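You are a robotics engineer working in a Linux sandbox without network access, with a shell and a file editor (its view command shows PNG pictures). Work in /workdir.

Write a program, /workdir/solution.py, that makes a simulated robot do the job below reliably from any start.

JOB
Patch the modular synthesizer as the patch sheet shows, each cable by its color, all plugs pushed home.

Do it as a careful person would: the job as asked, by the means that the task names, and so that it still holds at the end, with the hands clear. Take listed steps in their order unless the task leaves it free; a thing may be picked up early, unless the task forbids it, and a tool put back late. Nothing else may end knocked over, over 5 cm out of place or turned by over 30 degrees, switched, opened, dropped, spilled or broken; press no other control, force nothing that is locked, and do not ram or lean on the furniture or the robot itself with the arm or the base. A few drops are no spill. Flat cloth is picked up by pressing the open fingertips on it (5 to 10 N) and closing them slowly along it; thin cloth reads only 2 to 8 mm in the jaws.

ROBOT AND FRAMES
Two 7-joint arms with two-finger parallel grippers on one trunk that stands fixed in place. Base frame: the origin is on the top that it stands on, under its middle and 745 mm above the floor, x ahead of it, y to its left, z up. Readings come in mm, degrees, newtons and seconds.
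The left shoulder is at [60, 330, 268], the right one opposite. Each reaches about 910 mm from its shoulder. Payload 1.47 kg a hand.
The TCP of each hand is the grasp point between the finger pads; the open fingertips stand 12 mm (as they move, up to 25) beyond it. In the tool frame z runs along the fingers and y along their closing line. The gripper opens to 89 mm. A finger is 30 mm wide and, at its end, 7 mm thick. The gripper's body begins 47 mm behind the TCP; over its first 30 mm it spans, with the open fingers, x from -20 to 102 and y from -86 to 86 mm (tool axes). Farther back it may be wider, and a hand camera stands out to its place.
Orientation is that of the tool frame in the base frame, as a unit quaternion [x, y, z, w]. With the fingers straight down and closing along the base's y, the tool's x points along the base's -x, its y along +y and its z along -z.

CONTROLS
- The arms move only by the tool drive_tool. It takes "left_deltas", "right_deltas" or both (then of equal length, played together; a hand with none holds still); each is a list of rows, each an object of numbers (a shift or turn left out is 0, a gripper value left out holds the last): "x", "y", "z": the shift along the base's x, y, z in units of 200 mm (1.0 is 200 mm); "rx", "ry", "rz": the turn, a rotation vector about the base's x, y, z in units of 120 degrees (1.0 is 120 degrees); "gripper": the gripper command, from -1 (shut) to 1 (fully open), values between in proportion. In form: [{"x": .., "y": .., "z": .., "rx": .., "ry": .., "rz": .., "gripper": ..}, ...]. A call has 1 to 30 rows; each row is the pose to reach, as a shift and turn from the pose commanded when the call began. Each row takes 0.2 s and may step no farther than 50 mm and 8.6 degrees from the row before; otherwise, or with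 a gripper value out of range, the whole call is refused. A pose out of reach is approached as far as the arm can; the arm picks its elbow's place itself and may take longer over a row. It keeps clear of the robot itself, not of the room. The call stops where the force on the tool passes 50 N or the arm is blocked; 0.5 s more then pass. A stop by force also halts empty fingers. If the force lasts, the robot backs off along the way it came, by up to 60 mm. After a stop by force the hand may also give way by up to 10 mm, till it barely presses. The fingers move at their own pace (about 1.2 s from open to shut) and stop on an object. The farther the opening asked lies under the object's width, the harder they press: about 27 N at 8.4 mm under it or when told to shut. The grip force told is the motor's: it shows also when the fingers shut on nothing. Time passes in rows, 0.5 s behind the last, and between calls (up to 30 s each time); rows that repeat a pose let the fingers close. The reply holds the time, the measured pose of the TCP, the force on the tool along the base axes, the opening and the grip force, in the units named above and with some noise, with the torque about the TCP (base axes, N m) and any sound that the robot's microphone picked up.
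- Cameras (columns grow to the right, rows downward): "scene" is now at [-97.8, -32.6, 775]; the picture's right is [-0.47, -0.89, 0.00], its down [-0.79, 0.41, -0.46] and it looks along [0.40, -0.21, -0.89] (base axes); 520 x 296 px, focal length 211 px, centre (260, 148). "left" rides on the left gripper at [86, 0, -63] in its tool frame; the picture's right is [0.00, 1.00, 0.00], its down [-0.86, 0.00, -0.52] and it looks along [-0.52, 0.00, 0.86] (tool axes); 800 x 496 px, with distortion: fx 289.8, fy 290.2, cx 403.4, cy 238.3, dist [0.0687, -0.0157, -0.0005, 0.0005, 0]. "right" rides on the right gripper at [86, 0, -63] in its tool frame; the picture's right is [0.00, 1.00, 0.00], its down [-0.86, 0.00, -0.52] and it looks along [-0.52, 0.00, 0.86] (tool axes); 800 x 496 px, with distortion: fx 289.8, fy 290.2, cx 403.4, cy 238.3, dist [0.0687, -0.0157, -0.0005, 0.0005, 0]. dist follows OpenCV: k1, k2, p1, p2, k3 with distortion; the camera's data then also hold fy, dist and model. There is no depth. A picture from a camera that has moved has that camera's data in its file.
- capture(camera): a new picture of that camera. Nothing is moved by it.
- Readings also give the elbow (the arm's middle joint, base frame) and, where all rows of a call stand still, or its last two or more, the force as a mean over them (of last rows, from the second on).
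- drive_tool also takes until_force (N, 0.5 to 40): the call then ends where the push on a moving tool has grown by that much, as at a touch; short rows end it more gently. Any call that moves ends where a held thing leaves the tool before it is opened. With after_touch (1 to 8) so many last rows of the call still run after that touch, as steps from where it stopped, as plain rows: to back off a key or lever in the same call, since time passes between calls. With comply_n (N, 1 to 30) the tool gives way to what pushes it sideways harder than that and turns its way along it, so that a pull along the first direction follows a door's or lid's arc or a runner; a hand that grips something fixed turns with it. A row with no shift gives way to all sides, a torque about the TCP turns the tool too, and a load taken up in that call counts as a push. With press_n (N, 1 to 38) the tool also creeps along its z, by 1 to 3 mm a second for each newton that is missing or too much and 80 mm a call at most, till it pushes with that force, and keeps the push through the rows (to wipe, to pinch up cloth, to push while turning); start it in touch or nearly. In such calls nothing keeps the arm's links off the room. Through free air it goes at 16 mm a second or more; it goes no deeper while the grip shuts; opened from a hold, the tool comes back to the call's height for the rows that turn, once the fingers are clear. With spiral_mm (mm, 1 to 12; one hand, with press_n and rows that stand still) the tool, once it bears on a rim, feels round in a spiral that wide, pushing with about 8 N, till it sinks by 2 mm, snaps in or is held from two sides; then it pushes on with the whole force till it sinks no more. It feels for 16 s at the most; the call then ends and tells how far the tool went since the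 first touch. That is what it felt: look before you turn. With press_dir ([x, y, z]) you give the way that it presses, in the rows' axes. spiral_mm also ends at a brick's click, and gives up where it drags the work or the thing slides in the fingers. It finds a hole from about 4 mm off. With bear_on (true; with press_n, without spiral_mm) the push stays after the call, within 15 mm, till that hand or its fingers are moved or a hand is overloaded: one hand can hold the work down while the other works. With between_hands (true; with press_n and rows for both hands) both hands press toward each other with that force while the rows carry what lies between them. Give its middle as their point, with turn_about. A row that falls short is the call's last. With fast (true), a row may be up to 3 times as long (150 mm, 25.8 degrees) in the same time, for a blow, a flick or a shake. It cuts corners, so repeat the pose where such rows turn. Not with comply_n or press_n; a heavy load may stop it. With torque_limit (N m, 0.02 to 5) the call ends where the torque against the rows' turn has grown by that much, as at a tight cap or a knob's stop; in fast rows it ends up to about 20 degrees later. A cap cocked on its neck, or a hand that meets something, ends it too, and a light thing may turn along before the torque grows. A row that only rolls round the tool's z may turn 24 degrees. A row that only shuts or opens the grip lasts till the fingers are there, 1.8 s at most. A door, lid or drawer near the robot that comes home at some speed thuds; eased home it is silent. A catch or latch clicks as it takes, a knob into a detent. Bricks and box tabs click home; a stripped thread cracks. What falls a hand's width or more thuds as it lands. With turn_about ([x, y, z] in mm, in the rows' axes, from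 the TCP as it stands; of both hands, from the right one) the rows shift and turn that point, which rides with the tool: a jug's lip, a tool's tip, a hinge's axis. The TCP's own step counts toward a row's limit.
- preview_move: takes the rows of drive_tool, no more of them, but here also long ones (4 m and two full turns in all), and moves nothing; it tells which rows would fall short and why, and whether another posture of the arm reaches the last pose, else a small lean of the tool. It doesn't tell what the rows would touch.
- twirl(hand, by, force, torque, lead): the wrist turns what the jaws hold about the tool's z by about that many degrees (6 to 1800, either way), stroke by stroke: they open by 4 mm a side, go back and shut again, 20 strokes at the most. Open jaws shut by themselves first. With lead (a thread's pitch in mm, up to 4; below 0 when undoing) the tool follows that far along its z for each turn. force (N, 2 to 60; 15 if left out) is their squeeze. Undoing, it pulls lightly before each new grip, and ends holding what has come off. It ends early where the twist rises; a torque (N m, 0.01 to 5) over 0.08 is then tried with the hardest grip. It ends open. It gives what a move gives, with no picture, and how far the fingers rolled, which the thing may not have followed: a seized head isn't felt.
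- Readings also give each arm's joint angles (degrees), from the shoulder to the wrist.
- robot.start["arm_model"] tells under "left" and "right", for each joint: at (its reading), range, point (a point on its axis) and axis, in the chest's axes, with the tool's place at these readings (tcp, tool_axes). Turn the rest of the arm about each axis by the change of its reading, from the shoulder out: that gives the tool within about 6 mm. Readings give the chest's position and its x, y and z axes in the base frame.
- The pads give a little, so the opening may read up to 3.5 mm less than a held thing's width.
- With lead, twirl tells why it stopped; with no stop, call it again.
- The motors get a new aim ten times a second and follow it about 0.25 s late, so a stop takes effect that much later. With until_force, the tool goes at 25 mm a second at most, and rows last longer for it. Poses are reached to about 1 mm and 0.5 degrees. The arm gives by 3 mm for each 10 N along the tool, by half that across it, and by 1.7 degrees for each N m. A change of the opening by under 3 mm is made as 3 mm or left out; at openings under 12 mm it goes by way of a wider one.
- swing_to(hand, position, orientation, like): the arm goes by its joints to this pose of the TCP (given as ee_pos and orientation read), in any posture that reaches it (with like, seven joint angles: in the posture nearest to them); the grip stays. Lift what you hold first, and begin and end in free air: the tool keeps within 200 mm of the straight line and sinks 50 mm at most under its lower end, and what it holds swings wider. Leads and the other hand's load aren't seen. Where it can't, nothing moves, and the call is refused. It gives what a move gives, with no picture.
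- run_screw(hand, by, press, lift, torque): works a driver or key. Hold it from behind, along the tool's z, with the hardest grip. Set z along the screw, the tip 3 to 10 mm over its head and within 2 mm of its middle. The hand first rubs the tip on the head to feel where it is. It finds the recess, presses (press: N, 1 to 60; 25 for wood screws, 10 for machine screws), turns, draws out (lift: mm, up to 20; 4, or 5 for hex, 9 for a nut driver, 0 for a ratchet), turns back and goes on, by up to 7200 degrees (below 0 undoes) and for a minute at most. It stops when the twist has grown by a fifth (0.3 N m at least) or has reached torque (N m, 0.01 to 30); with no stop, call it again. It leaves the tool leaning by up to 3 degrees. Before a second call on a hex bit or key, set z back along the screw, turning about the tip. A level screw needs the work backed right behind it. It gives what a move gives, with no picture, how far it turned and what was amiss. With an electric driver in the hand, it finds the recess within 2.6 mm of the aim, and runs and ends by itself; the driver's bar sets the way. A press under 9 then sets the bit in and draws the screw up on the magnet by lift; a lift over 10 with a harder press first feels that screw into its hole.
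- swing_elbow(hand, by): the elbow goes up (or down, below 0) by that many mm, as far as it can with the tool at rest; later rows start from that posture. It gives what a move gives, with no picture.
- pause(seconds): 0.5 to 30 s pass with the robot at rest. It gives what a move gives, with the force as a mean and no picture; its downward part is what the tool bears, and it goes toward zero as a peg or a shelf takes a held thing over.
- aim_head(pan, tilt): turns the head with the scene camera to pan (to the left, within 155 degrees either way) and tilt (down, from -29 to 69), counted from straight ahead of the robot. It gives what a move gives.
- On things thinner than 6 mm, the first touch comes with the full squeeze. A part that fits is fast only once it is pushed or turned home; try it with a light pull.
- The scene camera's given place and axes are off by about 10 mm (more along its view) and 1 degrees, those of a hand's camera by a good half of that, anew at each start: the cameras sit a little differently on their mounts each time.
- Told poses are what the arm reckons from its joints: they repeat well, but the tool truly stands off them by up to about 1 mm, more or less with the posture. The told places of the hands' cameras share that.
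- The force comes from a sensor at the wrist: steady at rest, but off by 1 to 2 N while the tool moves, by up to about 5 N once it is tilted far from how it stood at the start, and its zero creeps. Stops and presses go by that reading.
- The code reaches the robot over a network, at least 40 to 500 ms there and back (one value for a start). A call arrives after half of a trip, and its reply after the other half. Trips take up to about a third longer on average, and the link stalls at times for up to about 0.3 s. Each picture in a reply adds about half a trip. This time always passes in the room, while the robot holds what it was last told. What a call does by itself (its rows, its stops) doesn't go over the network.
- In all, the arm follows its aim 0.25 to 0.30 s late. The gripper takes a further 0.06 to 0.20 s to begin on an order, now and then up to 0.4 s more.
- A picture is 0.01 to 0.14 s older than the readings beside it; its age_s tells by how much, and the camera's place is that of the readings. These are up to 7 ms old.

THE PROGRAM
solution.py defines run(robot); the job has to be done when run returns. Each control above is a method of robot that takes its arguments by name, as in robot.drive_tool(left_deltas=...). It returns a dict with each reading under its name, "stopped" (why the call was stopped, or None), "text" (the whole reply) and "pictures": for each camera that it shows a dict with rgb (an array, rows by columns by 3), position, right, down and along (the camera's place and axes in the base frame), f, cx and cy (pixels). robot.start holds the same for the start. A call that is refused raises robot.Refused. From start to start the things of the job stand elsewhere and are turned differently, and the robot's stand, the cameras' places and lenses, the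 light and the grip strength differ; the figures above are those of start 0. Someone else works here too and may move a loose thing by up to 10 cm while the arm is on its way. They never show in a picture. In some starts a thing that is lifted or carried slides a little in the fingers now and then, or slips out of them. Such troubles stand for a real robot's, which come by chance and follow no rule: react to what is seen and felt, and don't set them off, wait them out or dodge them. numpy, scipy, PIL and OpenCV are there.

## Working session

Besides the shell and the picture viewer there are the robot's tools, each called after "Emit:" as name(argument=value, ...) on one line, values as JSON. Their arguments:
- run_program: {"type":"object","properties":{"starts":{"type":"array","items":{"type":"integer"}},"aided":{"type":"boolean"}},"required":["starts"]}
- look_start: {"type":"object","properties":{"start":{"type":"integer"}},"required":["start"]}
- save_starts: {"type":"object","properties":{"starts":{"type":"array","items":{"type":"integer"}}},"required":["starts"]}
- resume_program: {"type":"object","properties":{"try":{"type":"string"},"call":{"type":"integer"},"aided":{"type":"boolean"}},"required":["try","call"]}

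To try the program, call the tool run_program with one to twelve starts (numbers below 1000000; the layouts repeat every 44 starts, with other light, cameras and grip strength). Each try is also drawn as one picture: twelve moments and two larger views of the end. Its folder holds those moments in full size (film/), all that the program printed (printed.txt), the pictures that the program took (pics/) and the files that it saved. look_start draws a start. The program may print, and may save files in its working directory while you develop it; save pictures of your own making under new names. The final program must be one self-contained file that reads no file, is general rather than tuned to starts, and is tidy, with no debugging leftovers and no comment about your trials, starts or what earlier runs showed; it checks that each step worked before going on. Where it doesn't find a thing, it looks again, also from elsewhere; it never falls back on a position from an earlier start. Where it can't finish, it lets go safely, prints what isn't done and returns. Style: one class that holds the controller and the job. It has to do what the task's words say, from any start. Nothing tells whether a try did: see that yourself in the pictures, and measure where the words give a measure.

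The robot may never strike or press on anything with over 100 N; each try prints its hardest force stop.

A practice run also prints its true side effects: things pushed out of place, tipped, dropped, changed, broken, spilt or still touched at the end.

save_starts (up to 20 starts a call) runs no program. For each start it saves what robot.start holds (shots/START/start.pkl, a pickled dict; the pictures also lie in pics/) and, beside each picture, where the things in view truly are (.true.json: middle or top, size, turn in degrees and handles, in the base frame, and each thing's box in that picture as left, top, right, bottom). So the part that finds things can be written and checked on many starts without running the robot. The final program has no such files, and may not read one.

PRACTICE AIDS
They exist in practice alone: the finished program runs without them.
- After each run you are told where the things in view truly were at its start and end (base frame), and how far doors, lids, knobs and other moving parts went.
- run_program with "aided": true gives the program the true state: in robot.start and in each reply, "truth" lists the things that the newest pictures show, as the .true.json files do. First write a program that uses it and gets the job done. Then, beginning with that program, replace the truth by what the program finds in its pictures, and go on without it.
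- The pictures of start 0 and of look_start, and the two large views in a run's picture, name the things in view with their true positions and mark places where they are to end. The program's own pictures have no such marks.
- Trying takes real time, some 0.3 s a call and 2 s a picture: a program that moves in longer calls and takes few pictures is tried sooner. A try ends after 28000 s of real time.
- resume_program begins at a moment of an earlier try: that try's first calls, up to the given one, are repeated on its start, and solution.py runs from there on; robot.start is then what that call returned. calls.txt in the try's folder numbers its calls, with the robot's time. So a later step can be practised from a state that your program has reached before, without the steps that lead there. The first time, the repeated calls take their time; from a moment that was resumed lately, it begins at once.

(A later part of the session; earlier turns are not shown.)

Emit:
run_program(starts=[0,2,3,5,6,7,10,11,13,16,27,30], aided=true)

```text
start 0: the program ran to its end; ended at 27 s after 18 calls; force stops 0; side effects: none; picture: runs/008_start0/film.png
truly, at the start (base frame, mm): red synth cable middle [294.0, 29.0, 11.0]; yellow synth cable middle [311.0, -563.0, 11.0]; yellow synth plug middle [201.0, -549.0, 14.0], turned -88.0 degrees; yellow synth plug middle [202.0, -583.0, 14.0], turned -88.0 degrees; green synth cable middle [292.0, 97.0, 11.0]; green synth plug middle [182.0, 111.0, 14.0], turned -88.0 degrees; blue synth cable middle [312.0, -631.0, 11.0]; blue synth plug middle [203.0, -617.0, 14.0], turned -88.0 degrees; blue synth plug middle [204.0, -651.0, 14.0], turned -88.0 degrees; pink synth cable middle [296.0, -39.0, 11.0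]; patch sheet middle [563.0, -238.0, 133.0], turned -84.0 degrees; synth kit board middle [282.0, -269.0, 5.0], turned -88.0 degrees
truly, at the end (base frame, mm): red synth cable middle [294.0, 29.0, 11.0]; red synth plug middle [184.0, 43.0, 14.0], turned -88.0 degrees; red synth plug middle [185.0, 9.0, 14.0], turned -88.0 degrees; yellow synth cable middle [311.0, -563.0, 11.0]; green synth cable middle [292.0, 97.0, 11.0]; green synth plug middle [182.0, 111.0, 14.0], turned -88.0 degrees; green synth plug middle [183.0, 77.0, 14.0], turned -88.0 degrees; blue synth cable middle [312.0, -631.0, 11.0]; pink synth cable middle [296.0, -39.0, 11.0]; pink synth plug middle [186.0, -25.0, 14.0], turned -88.0 degrees; pink synth plug middle [187.0, -59.0, 14.0], turned -88.0 degrees; yellow band t-shirt middle [312.0, 308.0, 35.0], its own corners (two of the hem, then the upper outer ends) [[354.0, 334.0, 1.0], [314.0, 297.0, 1.0], [199.0, 335.0, 1.0], [282.0, 344.0, 1.0]], the middle of its top edge [280.0, 329.0, 59.0], 16% lying open; synth kit board middle [282.0, -269.0, 5.0], turned -88.0 degrees; modular synthesizer middle [258.0, -302.0, 38.0], turned -88.0 degrees; patch sheet middle [563.0, -238.0, 133.0], turned -84.0 degrees
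truly, parts that move: piano eighth octave c key slides from 0 (shut) to 10 (open) mm: -0 at the start, -0 to -0 on the way, -0 at the end; piano seventh octave b key slides from 0 (shut) to 10 (open) mm: -0 at the start, -0 to -0 on the way, -0 at the end; piano seventh octave a key slides from 0 (shut) to 10 (open) mm: -0 at the start, -0 to -0 on the way, -0 at the end
go left [519.2 -26.  380. ] -180 0 err [0.  0.  0.8] 0.2 [23.5, 27.0, 23.1, 57.3, -10.3, 97.4, -137.1] [213.0, 241.1, 507.0] None
go left [ 290. -130.  380.] -180 20 err [ 0.   0.6 -1.3] 0.6 [37.5, 1.6, 35.1, 94.2, -20.6, 79.2, -103.9] [82.2, 275.0, 559.8] None
go left [ 310. -270.  390.] -180 12 err [-2.3 12.5 -0.4] 0.6 [68.0, 48.0, 19.8, 20.9, -28.4, 108.1, -109.0] [137.9, 91.0, 427.1] None
go left [330. 400. 400.] -100 0 err [ 0.  -1.6 -0.3] 0.3 [13.5, -38.7, -16.6, 120.2, -10.5, 97.1, -101.1] [-76.1, 378.0, 527.9] None
go right [ 260. -570.  240.] -150 0 err [0.  0.4 0.5] 0.3 [-69.1, -33.4, 16.2, 143.9, 9.3, 68.6, 91.1] [31.1, -213.0, 540.1] None
go right [ 270. -380.  180.] -90 -10 err [-0.3 -0.7 -0.9] 0.3 [-32.5, -61.5, 27.0, 167.0, 15.3, 69.3, 66.5] [-125.9, -182.9, 448.9] None
go right [ 290. -300.  150.] 0 15 err [0.8 0.1 0.2] 0.2 [-6.5, -30.2, 12.3, 155.7, 7.3, 69.1, -0.1] [-41.1, -307.0, 547.0] None
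go right [ 270. -220.  180.] 90 -10 err [-0.1  0.3  1. ] 0.4 [24.6, -52.2, -5.0, 166.2, 6.2, 62.7, -71.5] [-119.0, -417.1, 489.0] None
go right [250.   0. 180.] 150 -20 err [-0.4  0.2 -1.4] 0.2 [56.5, -11.0, -6.3, 138.1, 21.8, 58.3, -112.1] [62.0, -337.1, 566.0] None
go right [200.  30. 140.] 60 -10 err [ 0.  -0.1  0.3] 0.5 [41.9, -16.7, 28.3, 151.1, 11.0, 34.1, 1.6] [13.9, -338.1, 562.0] None

start 2: the program ran to its end; ended at 26 s after 18 calls; force stops 0; side effects: none; picture: runs/008_start2/film.png
truly, at the start (base frame, mm): red synth cable middle [303.0, 18.0, 11.0]; yellow synth cable middle [284.0, -574.0, 11.0]; yellow synth plug middle [175.0, -553.0, 14.0], turned -92.0 degrees; yellow synth plug middle [174.0, -587.0, 14.0], turned -92.0 degrees; green synth cable middle [305.0, 86.0, 11.0]; blue synth cable middle [282.0, -642.0, 11.0]; blue synth plug middle [173.0, -621.0, 14.0], turned -92.0 degrees; blue synth plug middle [172.0, -655.0, 14.0], turned -92.0 degrees; pink synth cable middle [301.0, -50.0, 11.0]; patch sheet middle [571.0, -158.0, 133.0], turned -92.0 degrees; synth kit board middle [273.0, -278.0, 5.0], turned -92.0 degrees; modular synthesizer middle [247.0, -310.0, 38.0], turned -92.0 degrees
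truly, at the end (base frame, mm): red synth cable middle [303.0, 18.0, 11.0]; red synth plug middle [195.0, 38.0, 14.0], turned -92.0 degrees; red synth plug middle [194.0, 5.0, 14.0], turned -92.0 degrees; yellow synth cable middle [284.0, -574.0, 11.0]; green synth cable middle [305.0, 86.0, 11.0]; green synth plug middle [197.0, 106.0, 14.0], turned -92.0 degrees; green synth plug middle [196.0, 72.0, 14.0], turned -92.0 degrees; blue synth cable middle [282.0, -642.0, 11.0]; pink synth cable middle [301.0, -50.0, 11.0]; pink synth plug middle [192.0, -29.0, 14.0], turned -92.0 degrees; pink synth plug middle [191.0, -63.0, 14.0], turned -92.0 degrees; yellow band t-shirt middle [312.0, 308.0, 35.0], its own corners (two of the hem, then the upper outer ends) [[354.0, 334.0, 1.0], [314.0, 297.0, 1.0], [199.0, 335.0, 1.0], [282.0, 344.0, 1.0]], the middle of its top edge [280.0, 329.0, 59.0], 16% lying open; synth kit board middle [273.0, -278.0, 5.0], turned -92.0 degrees; modular synthesizer middle [247.0, -310.0, 38.0], turned -92.0 degrees; patch sheet middle [571.0, -158.0, 133.0], turned -92.0 degrees
truly, parts that move: piano eighth octave c key slides from 0 (shut) to 10 (open) mm: -0 at the start, -0 to -0 on the way, -0 at the end; piano seventh octave b key slides from 0 (shut) to 10 (open) mm: -0 at the start, -0 to -0 on the way, -0 at the end; piano seventh octave a key slides from 0 (shut) to 10 (open) mm: -0 at the start, -0 to -0 on the way, -0 at the end; piano seventh octave g key slides from 0 (shut) to 10 (open) mm: -0 at the start, -0 to -0 on the way, -0 at the end
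go left [386.1 -65.3 380. ] -180 0 err [0.1 0.5 1. ] 0.2 [48.0, 8.1, 2.8, 82.0, -0.4, 89.8, -129.3] [120.0, 259.0, 551.0] None
go left [ 290. -130.  380.] -180 20 err [ 0.4 -0.3 -1. ] 0.1 [59.4, 1.4, 12.6, 94.1, -19.6, 78.8, -105.1] [79.9, 273.9, 560.2] None
go left [ 310. -270.  390.] -180 12 err [-2.7 12.7 -2.2] 0.8 [72.0, 45.7, 0.8, 24.8, -13.3, 105.4, -111.6] [135.1, 95.1, 435.0] None
go left [330. 400. 400.] -100 0 err [ 0.5 -0.7  0. ] 0.2 [38.9, -45.6, -29.3, 119.1, -20.9, 101.8, -86.9] [-62.0, 461.0, 506.1] None
go right [ 260. -570.  240.] -150 0 err [ 0.1  0.3 -0.4] 0.3 [-69.4, -33.2, 16.6, 143.8, 9.4, 68.7, 91.0] [32.1, -213.9, 541.0] None
go right [ 270. -380.  180.] -90 -10 err [-1.2 -0.1  0.1] 0.2 [-31.9, -62.2, 26.8, 167.3, 14.9, 69.4, 67.1] [-129.1, -184.9, 446.0] None
go right [ 290. -300.  150.] 0 15 err [1.4 0.2 0.8] 0.8 [-7.2, -29.5, 12.8, 155.1, 7.5, 69.7, -0.3] [-37.1, -306.0, 548.0] None
go right [ 270. -220.  180.] 90 -10 err [-0.7 -0.5  0. ] 0.3 [23.9, -52.6, -4.6, 166.6, 6.6, 62.5, -72.0] [-122.1, -414.9, 487.9] None
go right [250.   0. 180.] 150 -20 err [-0.4  0.5 -0.5] 0.3 [55.9, -11.1, -5.8, 138.1, 22.1, 58.3, -112.5] [62.2, -337.2, 566.1] None
go right [200.  30. 140.] 60 -10 err [ 0.8 -0.2  0. ] 0.3 [41.5, -16.4, 28.4, 150.7, 11.1, 34.4, 1.3] [15.0, -337.1, 562.1] None

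start 3: the program ran to its end; ended at 32 s after 18 calls; force stops 0; side effects: none; picture: runs/008_start3/film.png
truly, at the start (base frame, mm): red synth cable middle [321.0, 18.0, 11.0]; yellow synth cable middle [305.0, -574.0, 11.0]; yellow synth plug middle [196.0, -554.0, 14.0], turned -92.0 degrees; yellow synth plug middle [195.0, -587.0, 14.0], turned -92.0 degrees; green synth cable middle [322.0, 86.0, 11.0]; blue synth cable middle [302.0, -642.0, 11.0]; blue synth plug middle [194.0, -621.0, 14.0], turned -92.0 degrees; blue synth plug middle [193.0, -655.0, 14.0], turned -92.0 degrees; pink synth cable middle [318.0, -50.0, 11.0]; patch sheet middle [561.0, -131.0, 133.0], turned -93.0 degrees; synth kit board middle [292.0, -278.0, 5.0], turned -92.0 degrees; modular synthesizer middle [266.0, -310.0, 38.0], turned -92.0 degrees
truly, at the end (base frame, mm): red synth cable middle [321.0, 18.0, 11.0]; red synth plug middle [212.0, 38.0, 14.0], turned -92.0 degrees; red synth plug middle [211.0, 4.0, 14.0], turned -92.0 degrees; yellow synth cable middle [305.0, -574.0, 11.0]; green synth cable middle [322.0, 86.0, 11.0]; green synth plug middle [214.0, 106.0, 14.0], turned -92.0 degrees; green synth plug middle [213.0, 72.0, 14.0], turned -92.0 degrees; blue synth cable middle [302.0, -642.0, 11.0]; pink synth cable middle [318.0, -50.0, 11.0]; pink synth plug middle [210.0, -30.0, 14.0], turned -92.0 degrees; pink synth plug middle [209.0, -64.0, 14.0], turned -92.0 degrees; yellow band t-shirt middle [312.0, 308.0, 35.0], its own corners (two of the hem, then the upper outer ends) [[354.0, 334.0, 1.0], [314.0, 297.0, 1.0], [199.0, 335.0, 1.0], [282.0, 344.0, 1.0]], the middle of its top edge [280.0, 329.0, 59.0], 16% lying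 open; synth kit board middle [292.0, -278.0, 5.0], turned -92.0 degrees; modular synthesizer middle [266.0, -310.0, 38.0], turned -92.0 degrees; patch sheet middle [561.0, -131.0, 133.0], turned -93.0 degrees
truly, parts that move: piano eighth octave c key slides from 0 (shut) to 10 (open) mm: -0 at the start, -0 to -0 on the way, -0 at the end; piano seventh octave b key slides from 0 (shut) to 10 (open) mm: -0 at the start, -0 to -0 on the way, -0 at the end
go left [389.  -45.5 380. ] -180 0 err [-0.2  0.3  0.3] 0.1 [43.1, 5.3, 6.0, 85.6, -0.6, 89.1, -130.9] [114.0, 272.1, 555.1] None
go left [ 290. -130.  380.] -180 20 err [ 1.   0.  -0.5] 0.4 [54.8, 1.4, 17.2, 93.9, -19.6, 79.0, -105.0] [80.0, 273.9, 560.1] None
go left [ 310. -270.  390.] -180 12 err [-1.8 12.5 -1.8] 1.0 [68.3, 46.8, 16.8, 23.3, -26.1, 107.0, -109.1] [138.1, 94.0, 432.0] None
go left [330. 400. 400.] -100 0 err [-1.  -1.1  0.8] 0.3 [15.6, -39.2, -17.9, 120.0, -11.1, 97.6, -100.1] [-77.0, 385.1, 526.9] None
go right [ 260. -570.  240.] -150 0 err [ 0.3  0.5 -0.1] 0.4 [-69.4, -33.7, 16.5, 144.2, 9.6, 68.3, 90.7] [31.0, -211.9, 540.2] None
go right [ 270. -380.  180.] -90 -10 err [-0.5 -0.7 -0.5] 0.6 [-33.0, -61.8, 27.9, 166.8, 15.5, 69.6, 66.9] [-125.0, -181.1, 447.0] None
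go right [ 290. -300.  150.] 0 15 err [1.1 0.5 0.8] 0.5 [-6.9, -29.9, 12.6, 155.4, 7.5, 69.5, -0.6] [-38.8, -306.1, 548.0] None
go right [ 270. -220.  180.] 90 -10 err [-1.2 -0.5 -0.4] 0.3 [24.0, -52.5, -4.6, 166.5, 6.6, 62.7, -71.7] [-122.2, -414.8, 488.0] None
go right [250.   0. 180.] 150 -20 err [0.4 0.2 0.2] 0.1 [55.9, -11.1, -5.8, 137.9, 21.9, 58.6, -112.2] [62.0, -336.9, 565.9] None
go right [200.  30. 140.] 60 -10 err [ 0.  -0.3 -0.2] 0.4 [41.3, -16.5, 29.0, 150.9, 10.7, 34.3, 1.8] [14.1, -337.1, 562.1] None

start 5: the program ran to its end; ended at 30 s after 18 calls; force stops 0; side effects: none; picture: runs/008_start5/film.png
truly, at the start (base frame, mm): red synth cable middle [293.0, 60.0, 11.0]; yellow synth cable middle [336.0, -531.0, 11.0]; yellow synth plug middle [226.0, -522.0, 14.0], turned -86.0 degrees; yellow synth plug middle [228.0, -556.0, 14.0], turned -86.0 degrees; green synth cable middle [288.0, 127.0, 11.0]; blue synth cable middle [340.0, -599.0, 11.0]; blue synth plug middle [231.0, -590.0, 14.0], turned -86.0 degrees; blue synth plug middle [233.0, -624.0, 14.0], turned -86.0 degrees; pink synth cable middle [298.0, -8.0, 11.0]; patch sheet middle [575.0, -214.0, 133.0], turned -89.0 degrees; synth kit board middle [294.0, -238.0, 5.0], turned -86.0 degrees; modular synthesizer middle [272.0, -273.0, 38.0], turned -86.0 degrees; yellow band t-shirt middle [312.0, 308.0, 35.0], its own corners (two of the hem, then the upper outer ends) [[354.0, 335.0, 1.0], [314.0, 298.0, 1.0], [199.0, 335.0, 1.0], [282.0, 344.0, 1.0]], the middle of its top edge [280.0, 329.0, 59.0], 16% lying open
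truly, at the end (base frame, mm): red synth cable middle [293.0, 60.0, 11.0]; red synth plug middle [183.0, 68.0, 14.0], turned -86.0 degrees; red synth plug middle [186.0, 35.0, 14.0], turned -86.0 degrees; yellow synth cable middle [336.0, -531.0, 11.0]; yellow synth plug middle [226.0, -522.0, 14.0], turned -86.0 degrees; yellow synth plug middle [228.0, -556.0, 14.0], turned -86.0 degrees; green synth cable middle [288.0, 127.0, 11.0]; green synth plug middle [178.0, 136.0, 14.0], turned -86.0 degrees; green synth plug middle [181.0, 102.0, 14.0], turned -86.0 degrees; blue synth cable middle [340.0, -599.0, 11.0]; blue synth plug middle [231.0, -590.0, 14.0], turned -86.0 degrees; blue synth plug middle [233.0, -624.0, 14.0], turned -86.0 degrees; pink synth cable middle [298.0, -8.0, 11.0]; pink synth plug middle [188.0, 1.0, 14.0], turned -86.0 degrees; pink synth plug middle [190.0, -33.0, 14.0], turned -86.0 degrees; synth kit board middle [294.0, -238.0, 5.0], turned -86.0 degrees
truly, parts that move: piano eighth octave c key slides from 0 (shut) to 10 (open) mm: -0 at the start, -0 to -0 on the way, -0 at the end; piano seventh octave b key slides from 0 (shut) to 10 (open) mm: -0 at the start, -0 to -0 on the way, -0 at the end; piano seventh octave a key slides from 0 (shut) to 10 (open) mm: -0 at the start, -0 to -0 on the way, -0 at the end; piano seventh octave g key slides from 0 (shut) to 10 (open) mm: -0 at the start, -0 to -0 on the way, -0 at the end
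go left [462.6  -3.7 380. ] -180 0 err [-0.2  0.5  0.2] 0.0 [30.4, 10.6, 10.7, 79.1, -2.0, 90.5, -139.1] [144.8, 269.1, 547.0] None
go left [ 290. -130.  380.] -180 20 err [ 1.   0.  -0.4] 0.2 [46.5, 1.3, 25.5, 94.3, -19.8, 78.7, -105.1] [81.1, 275.0, 560.0] None
go left [ 310. -270.  390.] -180 12 err [-2.5 12.8 -1.3] 0.8 [68.9, 47.5, 15.6, 21.8, -25.3, 107.6, -109.4] [137.0, 92.0, 429.0] None
go left [330. 400. 400.] -100 0 err [-0.7 -0.8 -0.3] 0.1 [20.2, -40.1, -20.3, 120.1, -13.1, 98.0, -97.4] [-76.1, 399.0, 523.9] None
go right [ 260. -570.  240.] -150 0 err [ 0.  -0.7  0. ] 0.2 [-69.7, -33.2, 16.6, 143.8, 9.5, 68.6, 90.7] [33.0, -214.0, 540.8] None
go right [ 270. -380.  180.] -90 -10 err [0.6 0.2 0.4] 0.3 [-33.0, -62.1, 27.8, 166.9, 15.9, 69.5, 66.6] [-125.9, -180.0, 446.0] None
go right [ 290. -300.  150.] 0 15 err [ 0.1  0.5 -0.3] 0.4 [-7.1, -30.2, 12.7, 155.9, 7.8, 69.2, -1.0] [-41.4, -306.0, 547.0] None
go right [ 270. -220.  180.] 90 -10 err [-0.5  0.1  0.6] 0.2 [24.0, -52.8, -4.4, 166.6, 6.6, 62.5, -71.5] [-123.2, -416.0, 486.8] None
go right [250.   0. 180.] 150 -20 err [ 0.2  0.5 -0.9] 0.2 [55.9, -11.1, -5.8, 138.1, 22.0, 58.2, -112.2] [62.1, -337.0, 565.9] None
go right [200.  30. 140.] 60 -10 err [-0.2  0.   0.6] 0.3 [41.7, -16.6, 28.4, 150.9, 11.2, 34.3, 1.4] [13.9, -338.1, 561.9] None

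start 6: the program ran to its end; ended at 33 s after 18 calls; force stops 0; side effects: none; picture: runs/008_start6/film.png
truly, at the start (base frame, mm): red synth cable middle [308.0, 28.0, 11.0]; red synth plug middle [199.0, 46.0, 14.0], turned -91.0 degrees; yellow synth cable middle [302.0, -564.0, 11.0]; yellow synth plug middle [193.0, -546.0, 14.0], turned -91.0 degrees; yellow synth plug middle [193.0, -580.0, 14.0], turned -91.0 degrees; green synth cable middle [309.0, 96.0, 11.0]; green synth plug middle [200.0, 114.0, 14.0], turned -91.0 degrees; green synth plug middle [200.0, 80.0, 14.0], turned -91.0 degrees; blue synth cable middle [301.0, -632.0, 11.0]; blue synth plug middle [192.0, -614.0, 14.0], turned -91.0 degrees; blue synth plug middle [192.0, -648.0, 14.0], turned -91.0 degrees; pink synth cable middle [307.0, -41.0, 11.0]; patch sheet middle [570.0, -214.0, 133.0], turned -92.0 degrees; synth kit board middle [285.0, -269.0, 5.0], turned -91.0 degrees; yellow band t-shirt middle [312.0, 308.0, 35.0], its own corners (two of the hem, then the upper outer ends) [[354.0, 335.0, 1.0], [314.0, 298.0, 1.0], [199.0, 335.0, 1.0], [282.0, 344.0, 1.0]], the middle of its top edge [280.0, 329.0, 59.0], 16% lying open; modular synthesizer middle [260.0, -302.0, 38.0], turned -91.0 degrees
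truly, at the end (base frame, mm): red synth cable middle [308.0, 28.0, 11.0]; red synth plug middle [199.0, 46.0, 14.0], turned -91.0 degrees; red synth plug middle [199.0, 12.0, 14.0], turned -91.0 degrees; yellow synth cable middle [302.0, -564.0, 11.0]; green synth cable middle [309.0, 96.0, 11.0]; green synth plug middle [200.0, 114.0, 14.0], turned -91.0 degrees; green synth plug middle [200.0, 80.0, 14.0], turned -91.0 degrees; blue synth cable middle [301.0, -632.0, 11.0]; pink synth cable middle [307.0, -41.0, 11.0]; pink synth plug middle [198.0, -22.0, 14.0], turned -91.0 degrees; pink synth plug middle [198.0, -56.0, 14.0], turned -91.0 degrees; yellow band t-shirt middle [312.0, 308.0, 35.0], its own corners (two of the hem, then the upper outer ends) [[354.0, 335.0, 1.0], [314.0, 298.0, 1.0], [199.0, 335.0, 1.0], [282.0, 344.0, 1.0]], the middle of its top edge [280.0, 329.0, 59.0], 16% lying open; synth kit board middle [285.0, -269.0, 5.0], turned -91.0 degrees; modular synthesizer middle [260.0, -302.0, 38.0], turned -91.0 degrees; patch sheet middle [570.0, -214.0, 133.0], turned -92.0 degrees
truly, parts that move: piano eighth octave c key slides from 0 (shut) to 10 (open) mm: -0 at the start, -0 to -0 on the way, -0 at the end
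go left [463.5  -9.8 380. ] -180 0 err [-0.5  0.5  0. ] 0.2 [33.2, 11.5, 8.2, 77.9, -1.7, 90.7, -138.7] [147.0, 264.0, 545.0] None
go left [ 290. -130.  380.] -180 20 err [ 0.3 -0.3  0. ] 0.2 [49.5, 1.5, 22.7, 93.8, -20.0, 79.2, -104.8] [81.1, 274.0, 559.8] None
go left [ 310. -270.  390.] -180 12 err [-1.8 12.  -1.6] 0.8 [67.5, 46.7, 19.4, 23.8, -27.8, 106.8, -108.6] [138.9, 95.1, 433.0] None
go left [330. 400. 400.] -100 0 err [ 0.4 -0.1  0.1] 0.3 [16.4, -38.9, -18.5, 119.8, -11.5, 97.6, -99.8] [-75.0, 387.0, 526.9] None
go right [ 260. -570.  240.] -150 0 err [-0.7 -0.5 -0.3] 0.2 [-61.1, -32.2, 9.4, 144.0, 5.1, 68.0, 95.0] [13.1, -227.1, 543.9] None
go right [ 270. -380.  180.] -90 -10 err [0.9 0.7 0.2] 0.2 [-27.5, -60.0, 22.8, 167.2, 10.9, 68.2, 71.0] [-134.0, -206.1, 457.2] None
go right [ 290. -300.  150.] 0 15 err [ 0.6 -0.1 -0.1] 0.4 [-0.6, -29.4, 6.5, 155.6, 4.5, 69.0, 2.4] [-38.2, -322.7, 549.0] None
go right [ 270. -220.  180.] 90 -10 err [0.2 0.1 0. ] 0.1 [29.6, -53.0, -10.0, 166.5, 1.4, 62.1, -67.3] [-112.1, -437.9, 486.1] None
go right [250.   0. 180.] 150 -20 err [-1.3 -0.3 -0.4] 0.4 [65.0, -11.4, -14.5, 138.1, 19.9, 58.2, -110.7] [68.0, -343.1, 565.1] None
go right [200.  30. 140.] 60 -10 err [0.7 0.  1. ] 0.6 [48.5, -15.7, 21.6, 150.8, 6.1, 34.2, 5.4] [24.0, -341.1, 563.0] None

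start 7: the program ran to its end; ended at 29 s after 18 calls; force stops 0; side effects: none; picture: runs/008_start7/film.png
truly, at the start (base frame, mm): red synth cable middle [307.0, 25.0, 11.0]; yellow synth cable middle [295.0, -568.0, 11.0]; yellow synth plug middle [186.0, -548.0, 14.0], turned -91.0 degrees; yellow synth plug middle [185.0, -582.0, 14.0], turned -91.0 degrees; green synth cable middle [308.0, 92.0, 11.0]; blue synth cable middle [293.0, -636.0, 11.0]; blue synth plug middle [184.0, -616.0, 14.0], turned -91.0 degrees; blue synth plug middle [184.0, -650.0, 14.0], turned -91.0 degrees; pink synth cable middle [306.0, -44.0, 11.0]; patch sheet middle [574.0, -302.0, 133.0], turned -91.0 degrees; synth kit board middle [281.0, -272.0, 5.0], turned -91.0 degrees; modular synthesizer middle [255.0, -305.0, 38.0], turned -91.0 degrees
truly, at the end (base frame, mm): red synth cable middle [307.0, 25.0, 11.0]; red synth plug middle [198.0, 44.0, 14.0], turned -91.0 degrees; red synth plug middle [198.0, 10.0, 14.0], turned -91.0 degrees; yellow synth cable middle [295.0, -568.0, 11.0]; green synth cable middle [308.0, 92.0, 11.0]; green synth plug middle [200.0, 112.0, 14.0], turned -91.0 degrees; green synth plug middle [199.0, 78.0, 14.0], turned -91.0 degrees; blue synth cable middle [293.0, -636.0, 11.0]; pink synth cable middle [306.0, -44.0, 11.0]; pink synth plug middle [197.0, -24.0, 14.0], turned -91.0 degrees; pink synth plug middle [196.0, -58.0, 14.0], turned -91.0 degrees; yellow band t-shirt middle [312.0, 308.0, 35.0], its own corners (two of the hem, then the upper outer ends) [[354.0, 335.0, 1.0], [314.0, 298.0, 1.0], [199.0, 335.0, 1.0], [282.0, 344.0, 1.0]], the middle of its top edge [280.0, 329.0, 59.0], 16% lying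 open; synth kit board middle [281.0, -272.0, 5.0], turned -91.0 degrees; modular synthesizer middle [255.0, -305.0, 38.0], turned -91.0 degrees
truly, parts that move: piano eighth octave c key slides from 0 (shut) to 10 (open) mm: -0 at the start, -0 to -0 on the way, -0 at the end; piano seventh octave b key slides from 0 (shut) to 10 (open) mm: -0 at the start, -0 to -0 on the way, -0 at the end; piano seventh octave a key slides from 0 (shut) to 10 (open) mm: -0 at the start, -0 to -0 on the way, -0 at the end; piano seventh octave g key slides from 0 (shut) to 10 (open) mm: -0 at the start, -0 to -0 on the way, -0 at the end
go left [384.7 -73.1 380. ] -180 0 err [-0.4  0.  -0.8] 0.0 [47.8, 9.3, 3.8, 80.8, -0.6, 90.0, -128.4] [123.9, 254.4, 549.1] None
go left [ 290. -130.  380.] -180 20 err [1.  0.3 0.8] 0.4 [59.1, 1.1, 13.0, 94.2, -19.9, 78.8, -104.7] [79.1, 275.0, 559.8] None
go left [ 310. -270.  390.] -180 12 err [-2.7 12.3 -1. ] 0.7 [70.4, 49.2, 10.1, 18.3, -20.8, 108.5, -110.9] [137.1, 86.0, 420.1] None
go left [330. 400. 400.] -100 0 err [-0.1 -1.3 -0.5] 0.3 [26.9, -41.6, -23.7, 119.7, -15.8, 99.2, -94.0] [-71.9, 421.1, 519.0] None
go right [ 260. -570.  240.] -150 0 err [-0.6 -0.5 -0.3] 0.3 [-69.2, -33.0, 16.0, 143.7, 9.3, 68.8, 91.0] [32.0, -215.0, 541.0] None
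go right [ 270. -380.  180.] -90 -10 err [1.3 0.9 0.5] 0.3 [-31.7, -61.4, 26.7, 166.9, 14.8, 69.1, 67.3] [-126.9, -187.1, 450.0] None
go right [ 290. -300.  150.] 0 15 err [-0.3  0.5 -0.1] 0.2 [-6.5, -30.2, 12.3, 155.8, 7.4, 69.2, -0.2] [-41.0, -307.0, 547.0] None
go right [ 270. -220.  180.] 90 -10 err [-0.2 -0.8  0.2] 0.3 [24.4, -52.5, -5.3, 166.4, 6.0, 62.6, -71.5] [-120.9, -417.1, 487.9] None
go right [250.   0. 180.] 150 -20 err [-0.1  0.3 -0.7] 0.3 [56.8, -11.1, -6.7, 138.1, 21.9, 58.3, -112.4] [62.0, -337.9, 565.7] None
go right [200.  30. 140.] 60 -10 err [ 0.6 -0.3  0.5] 0.6 [42.2, -16.3, 27.7, 150.6, 10.8, 34.7, 1.6] [15.9, -336.9, 562.0] None

start 10: the program ran to its end; ended at 31 s after 18 calls; force stops 0; side effects: none; picture: runs/008_start10/film.png
truly, at the start (base frame, mm): red synth cable middle [318.0, 77.0, 11.0]; red synth plug middle [210.0, 99.0, 14.0], turned -93.0 degrees; yellow synth cable middle [290.0, -515.0, 11.0]; yellow synth plug middle [182.0, -492.0, 14.0], turned -93.0 degrees; yellow synth plug middle [180.0, -526.0, 14.0], turned -93.0 degrees; green synth cable middle [321.0, 145.0, 11.0]; green synth plug middle [213.0, 167.0, 14.0], turned -93.0 degrees; green synth plug middle [211.0, 133.0, 14.0], turned -93.0 degrees; blue synth cable middle [287.0, -583.0, 11.0]; blue synth plug middle [178.0, -560.0, 14.0], turned -93.0 degrees; blue synth plug middle [177.0, -594.0, 14.0], turned -93.0 degrees; pink synth cable middle [314.0, 9.0, 11.0]; patch sheet middle [559.0, -117.0, 133.0], turned -87.0 degrees; modular synthesizer middle [257.0, -251.0, 38.0], turned -93.0 degrees; synth kit board middle [284.0, -219.0, 5.0], turned -93.0 degrees
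truly, at the end (base frame, mm): red synth cable middle [318.0, 77.0, 11.0]; red synth plug middle [210.0, 99.0, 14.0], turned -93.0 degrees; red synth plug middle [208.0, 65.0, 14.0], turned -93.0 degrees; yellow synth cable middle [290.0, -515.0, 11.0]; green synth cable middle [321.0, 145.0, 11.0]; green synth plug middle [213.0, 167.0, 14.0], turned -93.0 degrees; green synth plug middle [211.0, 133.0, 14.0], turned -93.0 degrees; blue synth cable middle [287.0, -583.0, 11.0]; pink synth cable middle [314.0, 9.0, 11.0]; pink synth plug middle [206.0, 31.0, 14.0], turned -93.0 degrees; pink synth plug middle [205.0, -3.0, 14.0], turned -93.0 degrees; synth kit board middle [284.0, -219.0, 5.0], turned -93.0 degrees; modular synthesizer middle [257.0, -251.0, 38.0], turned -93.0 degrees; yellow band t-shirt middle [312.0, 358.0, 35.0], its own corners (two of the hem, then the upper outer ends) [[354.0, 385.0, 1.0], [314.0, 348.0, 1.0], [199.0, 385.0, 1.0], [282.0, 394.0, 1.0]], the middle of its top edge [280.0, 379.0, 59.0], 16% lying open; patch sheet middle [559.0, -117.0, 133.0], turned -87.0 degrees
truly, parts that move: piano eighth octave c key slides from 0 (shut) to 10 (open) mm: -0 at the start, -0 to -0 on the way, -0 at the end; piano seventh octave b key slides from 0 (shut) to 10 (open) mm: -0 at the start, -0 to -0 on the way, -0 at the end; piano seventh octave a key slides from 0 (shut) to 10 (open) mm: -0 at the start, -0 to -0 on the way, -0 at the end
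go left [383.9 -77.4 380. ] -180 0 err [0.  0.3 0.2] 0.1 [47.9, 9.9, 4.1, 79.8, -0.7, 90.3, -128.1] [126.2, 252.2, 547.9] None
go left [ 290. -130.  380.] -180 20 err [-0.5 -0.1 -0.2] 0.4 [59.2, 1.4, 13.0, 94.0, -19.8, 79.1, -104.8] [80.1, 274.1, 560.1] None
go left [ 310. -270.  390.] -180 12 err [-1.  12.3 -1.4] 0.8 [69.4, 46.3, 11.0, 23.9, -21.1, 106.1, -110.2] [138.0, 95.3, 433.0] None
go left [330. 400. 400.] -100 0 err [ 0.4 -0.7 -0.4] 0.3 [24.6, -40.8, -22.8, 119.7, -14.7, 98.8, -95.5] [-71.9, 413.1, 521.0] None
go right [ 260. -570.  240.] -150 0 err [ 0.   0.7 -0.2] 0.2 [-69.0, -33.4, 16.1, 144.0, 9.3, 68.5, 91.0] [31.1, -213.1, 540.1] None
go right [ 270. -380.  180.] -90 -10 err [-0.2 -0.8  0.2] 0.2 [-32.6, -61.6, 27.2, 166.8, 15.2, 69.5, 66.7] [-125.0, -183.1, 448.0] None
go right [ 290. -300.  150.] 0 15 err [ 0.8  0.4 -0.2] 0.3 [-6.6, -30.0, 12.1, 155.8, 7.5, 69.1, -0.4] [-40.0, -307.1, 547.0] None
go right [ 270. -220.  180.] 90 -10 err [-0.6 -0.6  0.3] 0.1 [24.5, -52.6, -5.1, 166.5, 5.9, 62.6, -71.3] [-120.9, -418.2, 486.8] None
go right [250.   0. 180.] 150 -20 err [-0.4  0.7 -0.5] 0.3 [57.2, -10.9, -7.0, 137.8, 21.8, 58.5, -112.2] [63.1, -337.1, 565.9] None
go right [200.  30. 140.] 60 -10 err [-0.5 -0.3  0.5] 0.3 [42.0, -16.6, 28.4, 150.9, 10.0, 34.4, 2.3] [14.1, -338.1, 562.0] None

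start 11: the program ran to its end; ended at 31 s after 18 calls; force stops 0; side effects: none; picture: runs/008_start11/film.png
truly, at the start (base frame, mm): red synth cable middle [296.0, -10.0, 11.0]; red synth plug middle [186.0, 2.0, 14.0], turned -87.0 degrees; red synth plug middle [187.0, -32.0, 14.0], turned -88.0 degrees; yellow synth cable middle [321.0, -602.0, 11.0]; yellow synth plug middle [211.0, -589.0, 14.0], turned -88.0 degrees; yellow synth plug middle [213.0, -623.0, 14.0], turned -88.0 degrees; green synth cable middle [292.0, 58.0, 11.0]; green synth plug middle [183.0, 70.0, 14.0], turned -87.0 degrees; green synth plug middle [184.0, 36.0, 14.0], turned -88.0 degrees; blue synth cable middle [324.0, -670.0, 11.0]; blue synth plug middle [214.0, -657.0, 14.0], turned -87.0 degrees; blue synth plug middle [216.0, -691.0, 14.0], turned -88.0 degrees; pink synth cable middle [298.0, -78.0, 11.0]; pink synth plug middle [189.0, -66.0, 14.0], turned -87.0 degrees; pink synth plug middle [190.0, -100.0, 14.0], turned -88.0 degrees; patch sheet middle [584.0, -199.0, 133.0], turned -89.0 degrees
truly, at the end (base frame, mm): red synth cable middle [296.0, -10.0, 11.0]; red synth plug middle [186.0, 2.0, 14.0], turned -87.0 degrees; red synth plug middle [187.0, -32.0, 14.0], turned -88.0 degrees; yellow synth cable middle [321.0, -602.0, 11.0]; green synth cable middle [292.0, 58.0, 11.0]; green synth plug middle [183.0, 70.0, 14.0], turned -87.0 degrees; green synth plug middle [184.0, 36.0, 14.0], turned -88.0 degrees; blue synth cable middle [324.0, -670.0, 11.0]; blue synth plug middle [216.0, -691.0, 14.0], turned -88.0 degrees; pink synth cable middle [298.0, -78.0, 11.0]; pink synth plug middle [189.0, -66.0, 14.0], turned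 -87.0 degrees; pink synth plug middle [190.0, -100.0, 14.0], turned -88.0 degrees; yellow band t-shirt middle [312.0, 258.0, 35.0], its own corners (two of the hem, then the upper outer ends) [[354.0, 284.0, 1.0], [314.0, 247.0, 1.0], [199.0, 285.0, 1.0], [282.0, 294.0, 1.0]], the middle of its top edge [280.0, 279.0, 59.0], 16% lying open; synth kit board middle [288.0, -308.0, 5.0], turned -88.0 degrees; modular synthesizer middle [265.0, -342.0, 38.0], turned -88.0 degrees; patch sheet middle [584.0, -199.0, 133.0], turned -89.0 degrees
go left [499.2 -21.9 380. ] -180 0 err [ 0.   0.4 -0.3] 0.1 [30.6, 20.5, 11.4, 65.7, -4.0, 94.2, -139.1] [185.1, 244.0, 524.2] None
go left [ 290. -130.  380.] -180 20 err [0.  0.3 0.3] 0.2 [47.5, 1.2, 24.7, 94.2, -19.9, 79.0, -104.7] [79.9, 274.9, 560.2] None
go left [ 310. -270.  390.] -180 12 err [-2.  12.1 -1.5] 0.7 [69.6, 47.2, 11.7, 22.1, -21.9, 107.0, -109.9] [136.9, 91.9, 429.0] None
go left [330. 400. 400.] -100 0 err [ 0.1 -1.2  0.5] 0.6 [23.6, -40.7, -22.0, 119.7, -14.5, 98.6, -96.1] [-72.9, 410.1, 522.0] None
go right [ 260. -570.  240.] -150 0 err [0.3 1.1 0.1] 0.2 [-68.1, -33.3, 15.5, 144.1, 8.8, 68.5, 91.7] [29.2, -213.9, 541.0] None
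go right [ 270. -380.  180.] -90 -10 err [-1.1 -1.  -0.4] 0.2 [-32.0, -61.9, 27.0, 167.2, 14.8, 69.4, 67.1] [-128.1, -184.1, 447.0] None
go right [ 290. -300.  150.] 0 15 err [1.  0.4 0.3] 0.4 [-6.2, -29.8, 11.9, 155.5, 7.1, 69.3, -0.2] [-39.0, -307.9, 548.1] None
go right [ 270. -220.  180.] 90 -10 err [-0.5 -0.6  0. ] 0.3 [24.6, -52.4, -5.3, 166.4, 5.9, 62.6, -71.2] [-120.1, -418.0, 488.0] None
go right [250.   0. 180.] 150 -20 err [ 0.6  0.4 -0.5] 0.2 [57.1, -11.0, -6.9, 137.9, 21.5, 58.4, -111.8] [63.0, -336.9, 566.0] None
go right [200.  30. 140.] 60 -10 err [-0.4 -0.6  0. ] 0.6 [42.0, -16.8, 28.4, 151.2, 10.5, 33.9, 2.3] [13.0, -338.2, 562.0] None

start 13: the program ran to its end; ended at 31 s after 18 calls; force stops 0; side effects: none; picture: runs/008_start13/film.png
truly, at the start (base frame, mm): red synth cable middle [283.0, 2.0, 11.0]; yellow synth cable middle [326.0, -589.0, 11.0]; yellow synth plug middle [216.0, -579.0, 14.0], turned -86.0 degrees; yellow synth plug middle [218.0, -613.0, 14.0], turned -86.0 degrees; green synth cable middle [278.0, 70.0, 11.0]; blue synth cable middle [330.0, -657.0, 11.0]; blue synth plug middle [221.0, -647.0, 14.0], turned -86.0 degrees; blue synth plug middle [223.0, -681.0, 14.0], turned -86.0 degrees; pink synth cable middle [288.0, -66.0, 11.0]; patch sheet middle [577.0, -218.0, 133.0], turned -90.0 degrees; synth kit board middle [284.0, -296.0, 5.0], turned -86.0 degrees; yellow band t-shirt middle [312.0, 258.0, 35.0], its own corners (two of the hem, then the upper outer ends) [[354.0, 284.0, 1.0], [314.0, 247.0, 1.0], [199.0, 285.0, 1.0], [282.0, 294.0, 1.0]], the middle of its top edge [280.0, 279.0, 59.0], 16% lying open; modular synthesizer middle [262.0, -330.0, 38.0], turned -86.0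 degrees
truly, at the end (base frame, mm): red synth cable middle [283.0, 2.0, 11.0]; red synth plug middle [173.0, 11.0, 14.0], turned -86.0 degrees; red synth plug middle [176.0, -23.0, 14.0], turned -86.0 degrees; yellow synth cable middle [326.0, -589.0, 11.0]; yellow synth plug middle [216.0, -579.0, 14.0], turned -86.0 degrees; yellow synth plug middle [218.0, -613.0, 14.0], turned -86.0 degrees; green synth cable middle [278.0, 70.0, 11.0]; green synth plug middle [168.0, 79.0, 14.0], turned -86.0 degrees; green synth plug middle [171.0, 45.0, 14.0], turned -86.0 degrees; blue synth cable middle [330.0, -657.0, 11.0]; blue synth plug middle [221.0, -647.0, 14.0], turned -86.0 degrees; blue synth plug middle [223.0, -681.0, 14.0], turned -86.0 degrees; pink synth cable middle [288.0, -66.0, 11.0]; pink synth plug middle [178.0, -57.0, 14.0], turned -86.0 degrees; pink synth plug middle [181.0, -91.0, 14.0], turned -86.0 degrees; yellow band t-shirt middle [312.0, 258.0, 35.0], its own corners (two of the hem, then the upper outer ends) [[354.0, 284.0, 1.0], [314.0, 247.0, 1.0], [199.0, 285.0, 1.0], [282.0, 294.0, 1.0]], the middle of its top edge [280.0, 279.0, 59.0], 16% lying open
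truly, parts that move: piano eighth octave c key slides from 0 (shut) to 10 (open) mm: -0 at the start, -0 to -0 on the way, -0 at the end; piano seventh octave b key slides from 0 (shut) to 10 (open) mm: -0 at the start, -0 to -0 on the way, -0 at the end; piano seventh octave a key slides from 0 (shut) to 10 (open) mm: -0 at the start, -0 to -0 on the way, -0 at the end
go left [388.9 -46.5 380. ] -180 0 err [-0.1  0.5 -0.7] 0.1 [44.1, 5.4, 5.1, 85.6, -0.5, 89.1, -130.8] [113.9, 271.2, 555.0] None
go left [ 290. -130.  380.] -180 20 err [0.6 0.4 0.9] 0.3 [55.7, 1.2, 16.2, 94.0, -19.6, 79.0, -105.1] [79.9, 275.1, 560.3] None
go left [ 310. -270.  390.] -180 12 err [-1.2 12.5 -1.9] 0.8 [68.7, 46.2, 13.8, 24.3, -23.3, 106.2, -109.4] [138.0, 96.1, 434.1] None
go left [330. 400. 400.] -100 0 err [-0.3 -1.4  0.3] 0.3 [21.5, -40.4, -20.9, 119.9, -13.6, 98.2, -97.1] [-75.0, 403.2, 523.0] None
go right [ 260. -570.  240.] -150 0 err [0.7 0.7 0.2] 0.1 [-68.8, -33.2, 16.0, 143.9, 9.3, 68.6, 91.1] [31.0, -214.1, 541.0] None
go right [ 270. -380.  180.] -90 -10 err [-1.1 -0.5 -0.2] 0.4 [-32.3, -62.3, 27.4, 167.2, 15.2, 69.5, 67.0] [-128.2, -182.8, 445.1] None
go right [ 290. -300.  150.] 0 15 err [0.3 0.4 0.1] 0.2 [-6.4, -30.1, 12.0, 155.8, 7.4, 69.2, -0.4] [-40.9, -307.9, 547.1] None
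go right [ 270. -220.  180.] 90 -10 err [ 0.  -0.6  0. ] 0.3 [24.3, -52.5, -4.8, 166.5, 6.0, 62.4, -71.3] [-121.0, -417.0, 487.9] None
go right [250.   0. 180.] 150 -20 err [-0.2  0.4 -0.2] 0.2 [56.6, -11.0, -6.5, 138.0, 21.9, 58.5, -112.1] [61.9, -337.1, 566.1] None
go right [200.  30. 140.] 60 -10 err [ 0.  -0.1  0. ] 0.3 [41.7, -16.4, 28.5, 150.7, 10.3, 34.5, 2.0] [14.8, -336.9, 561.8] None

start 16: the program ran to its end; ended at 29 s after 18 calls; force stops 0; side effects: none; picture: runs/008_start16/film.png
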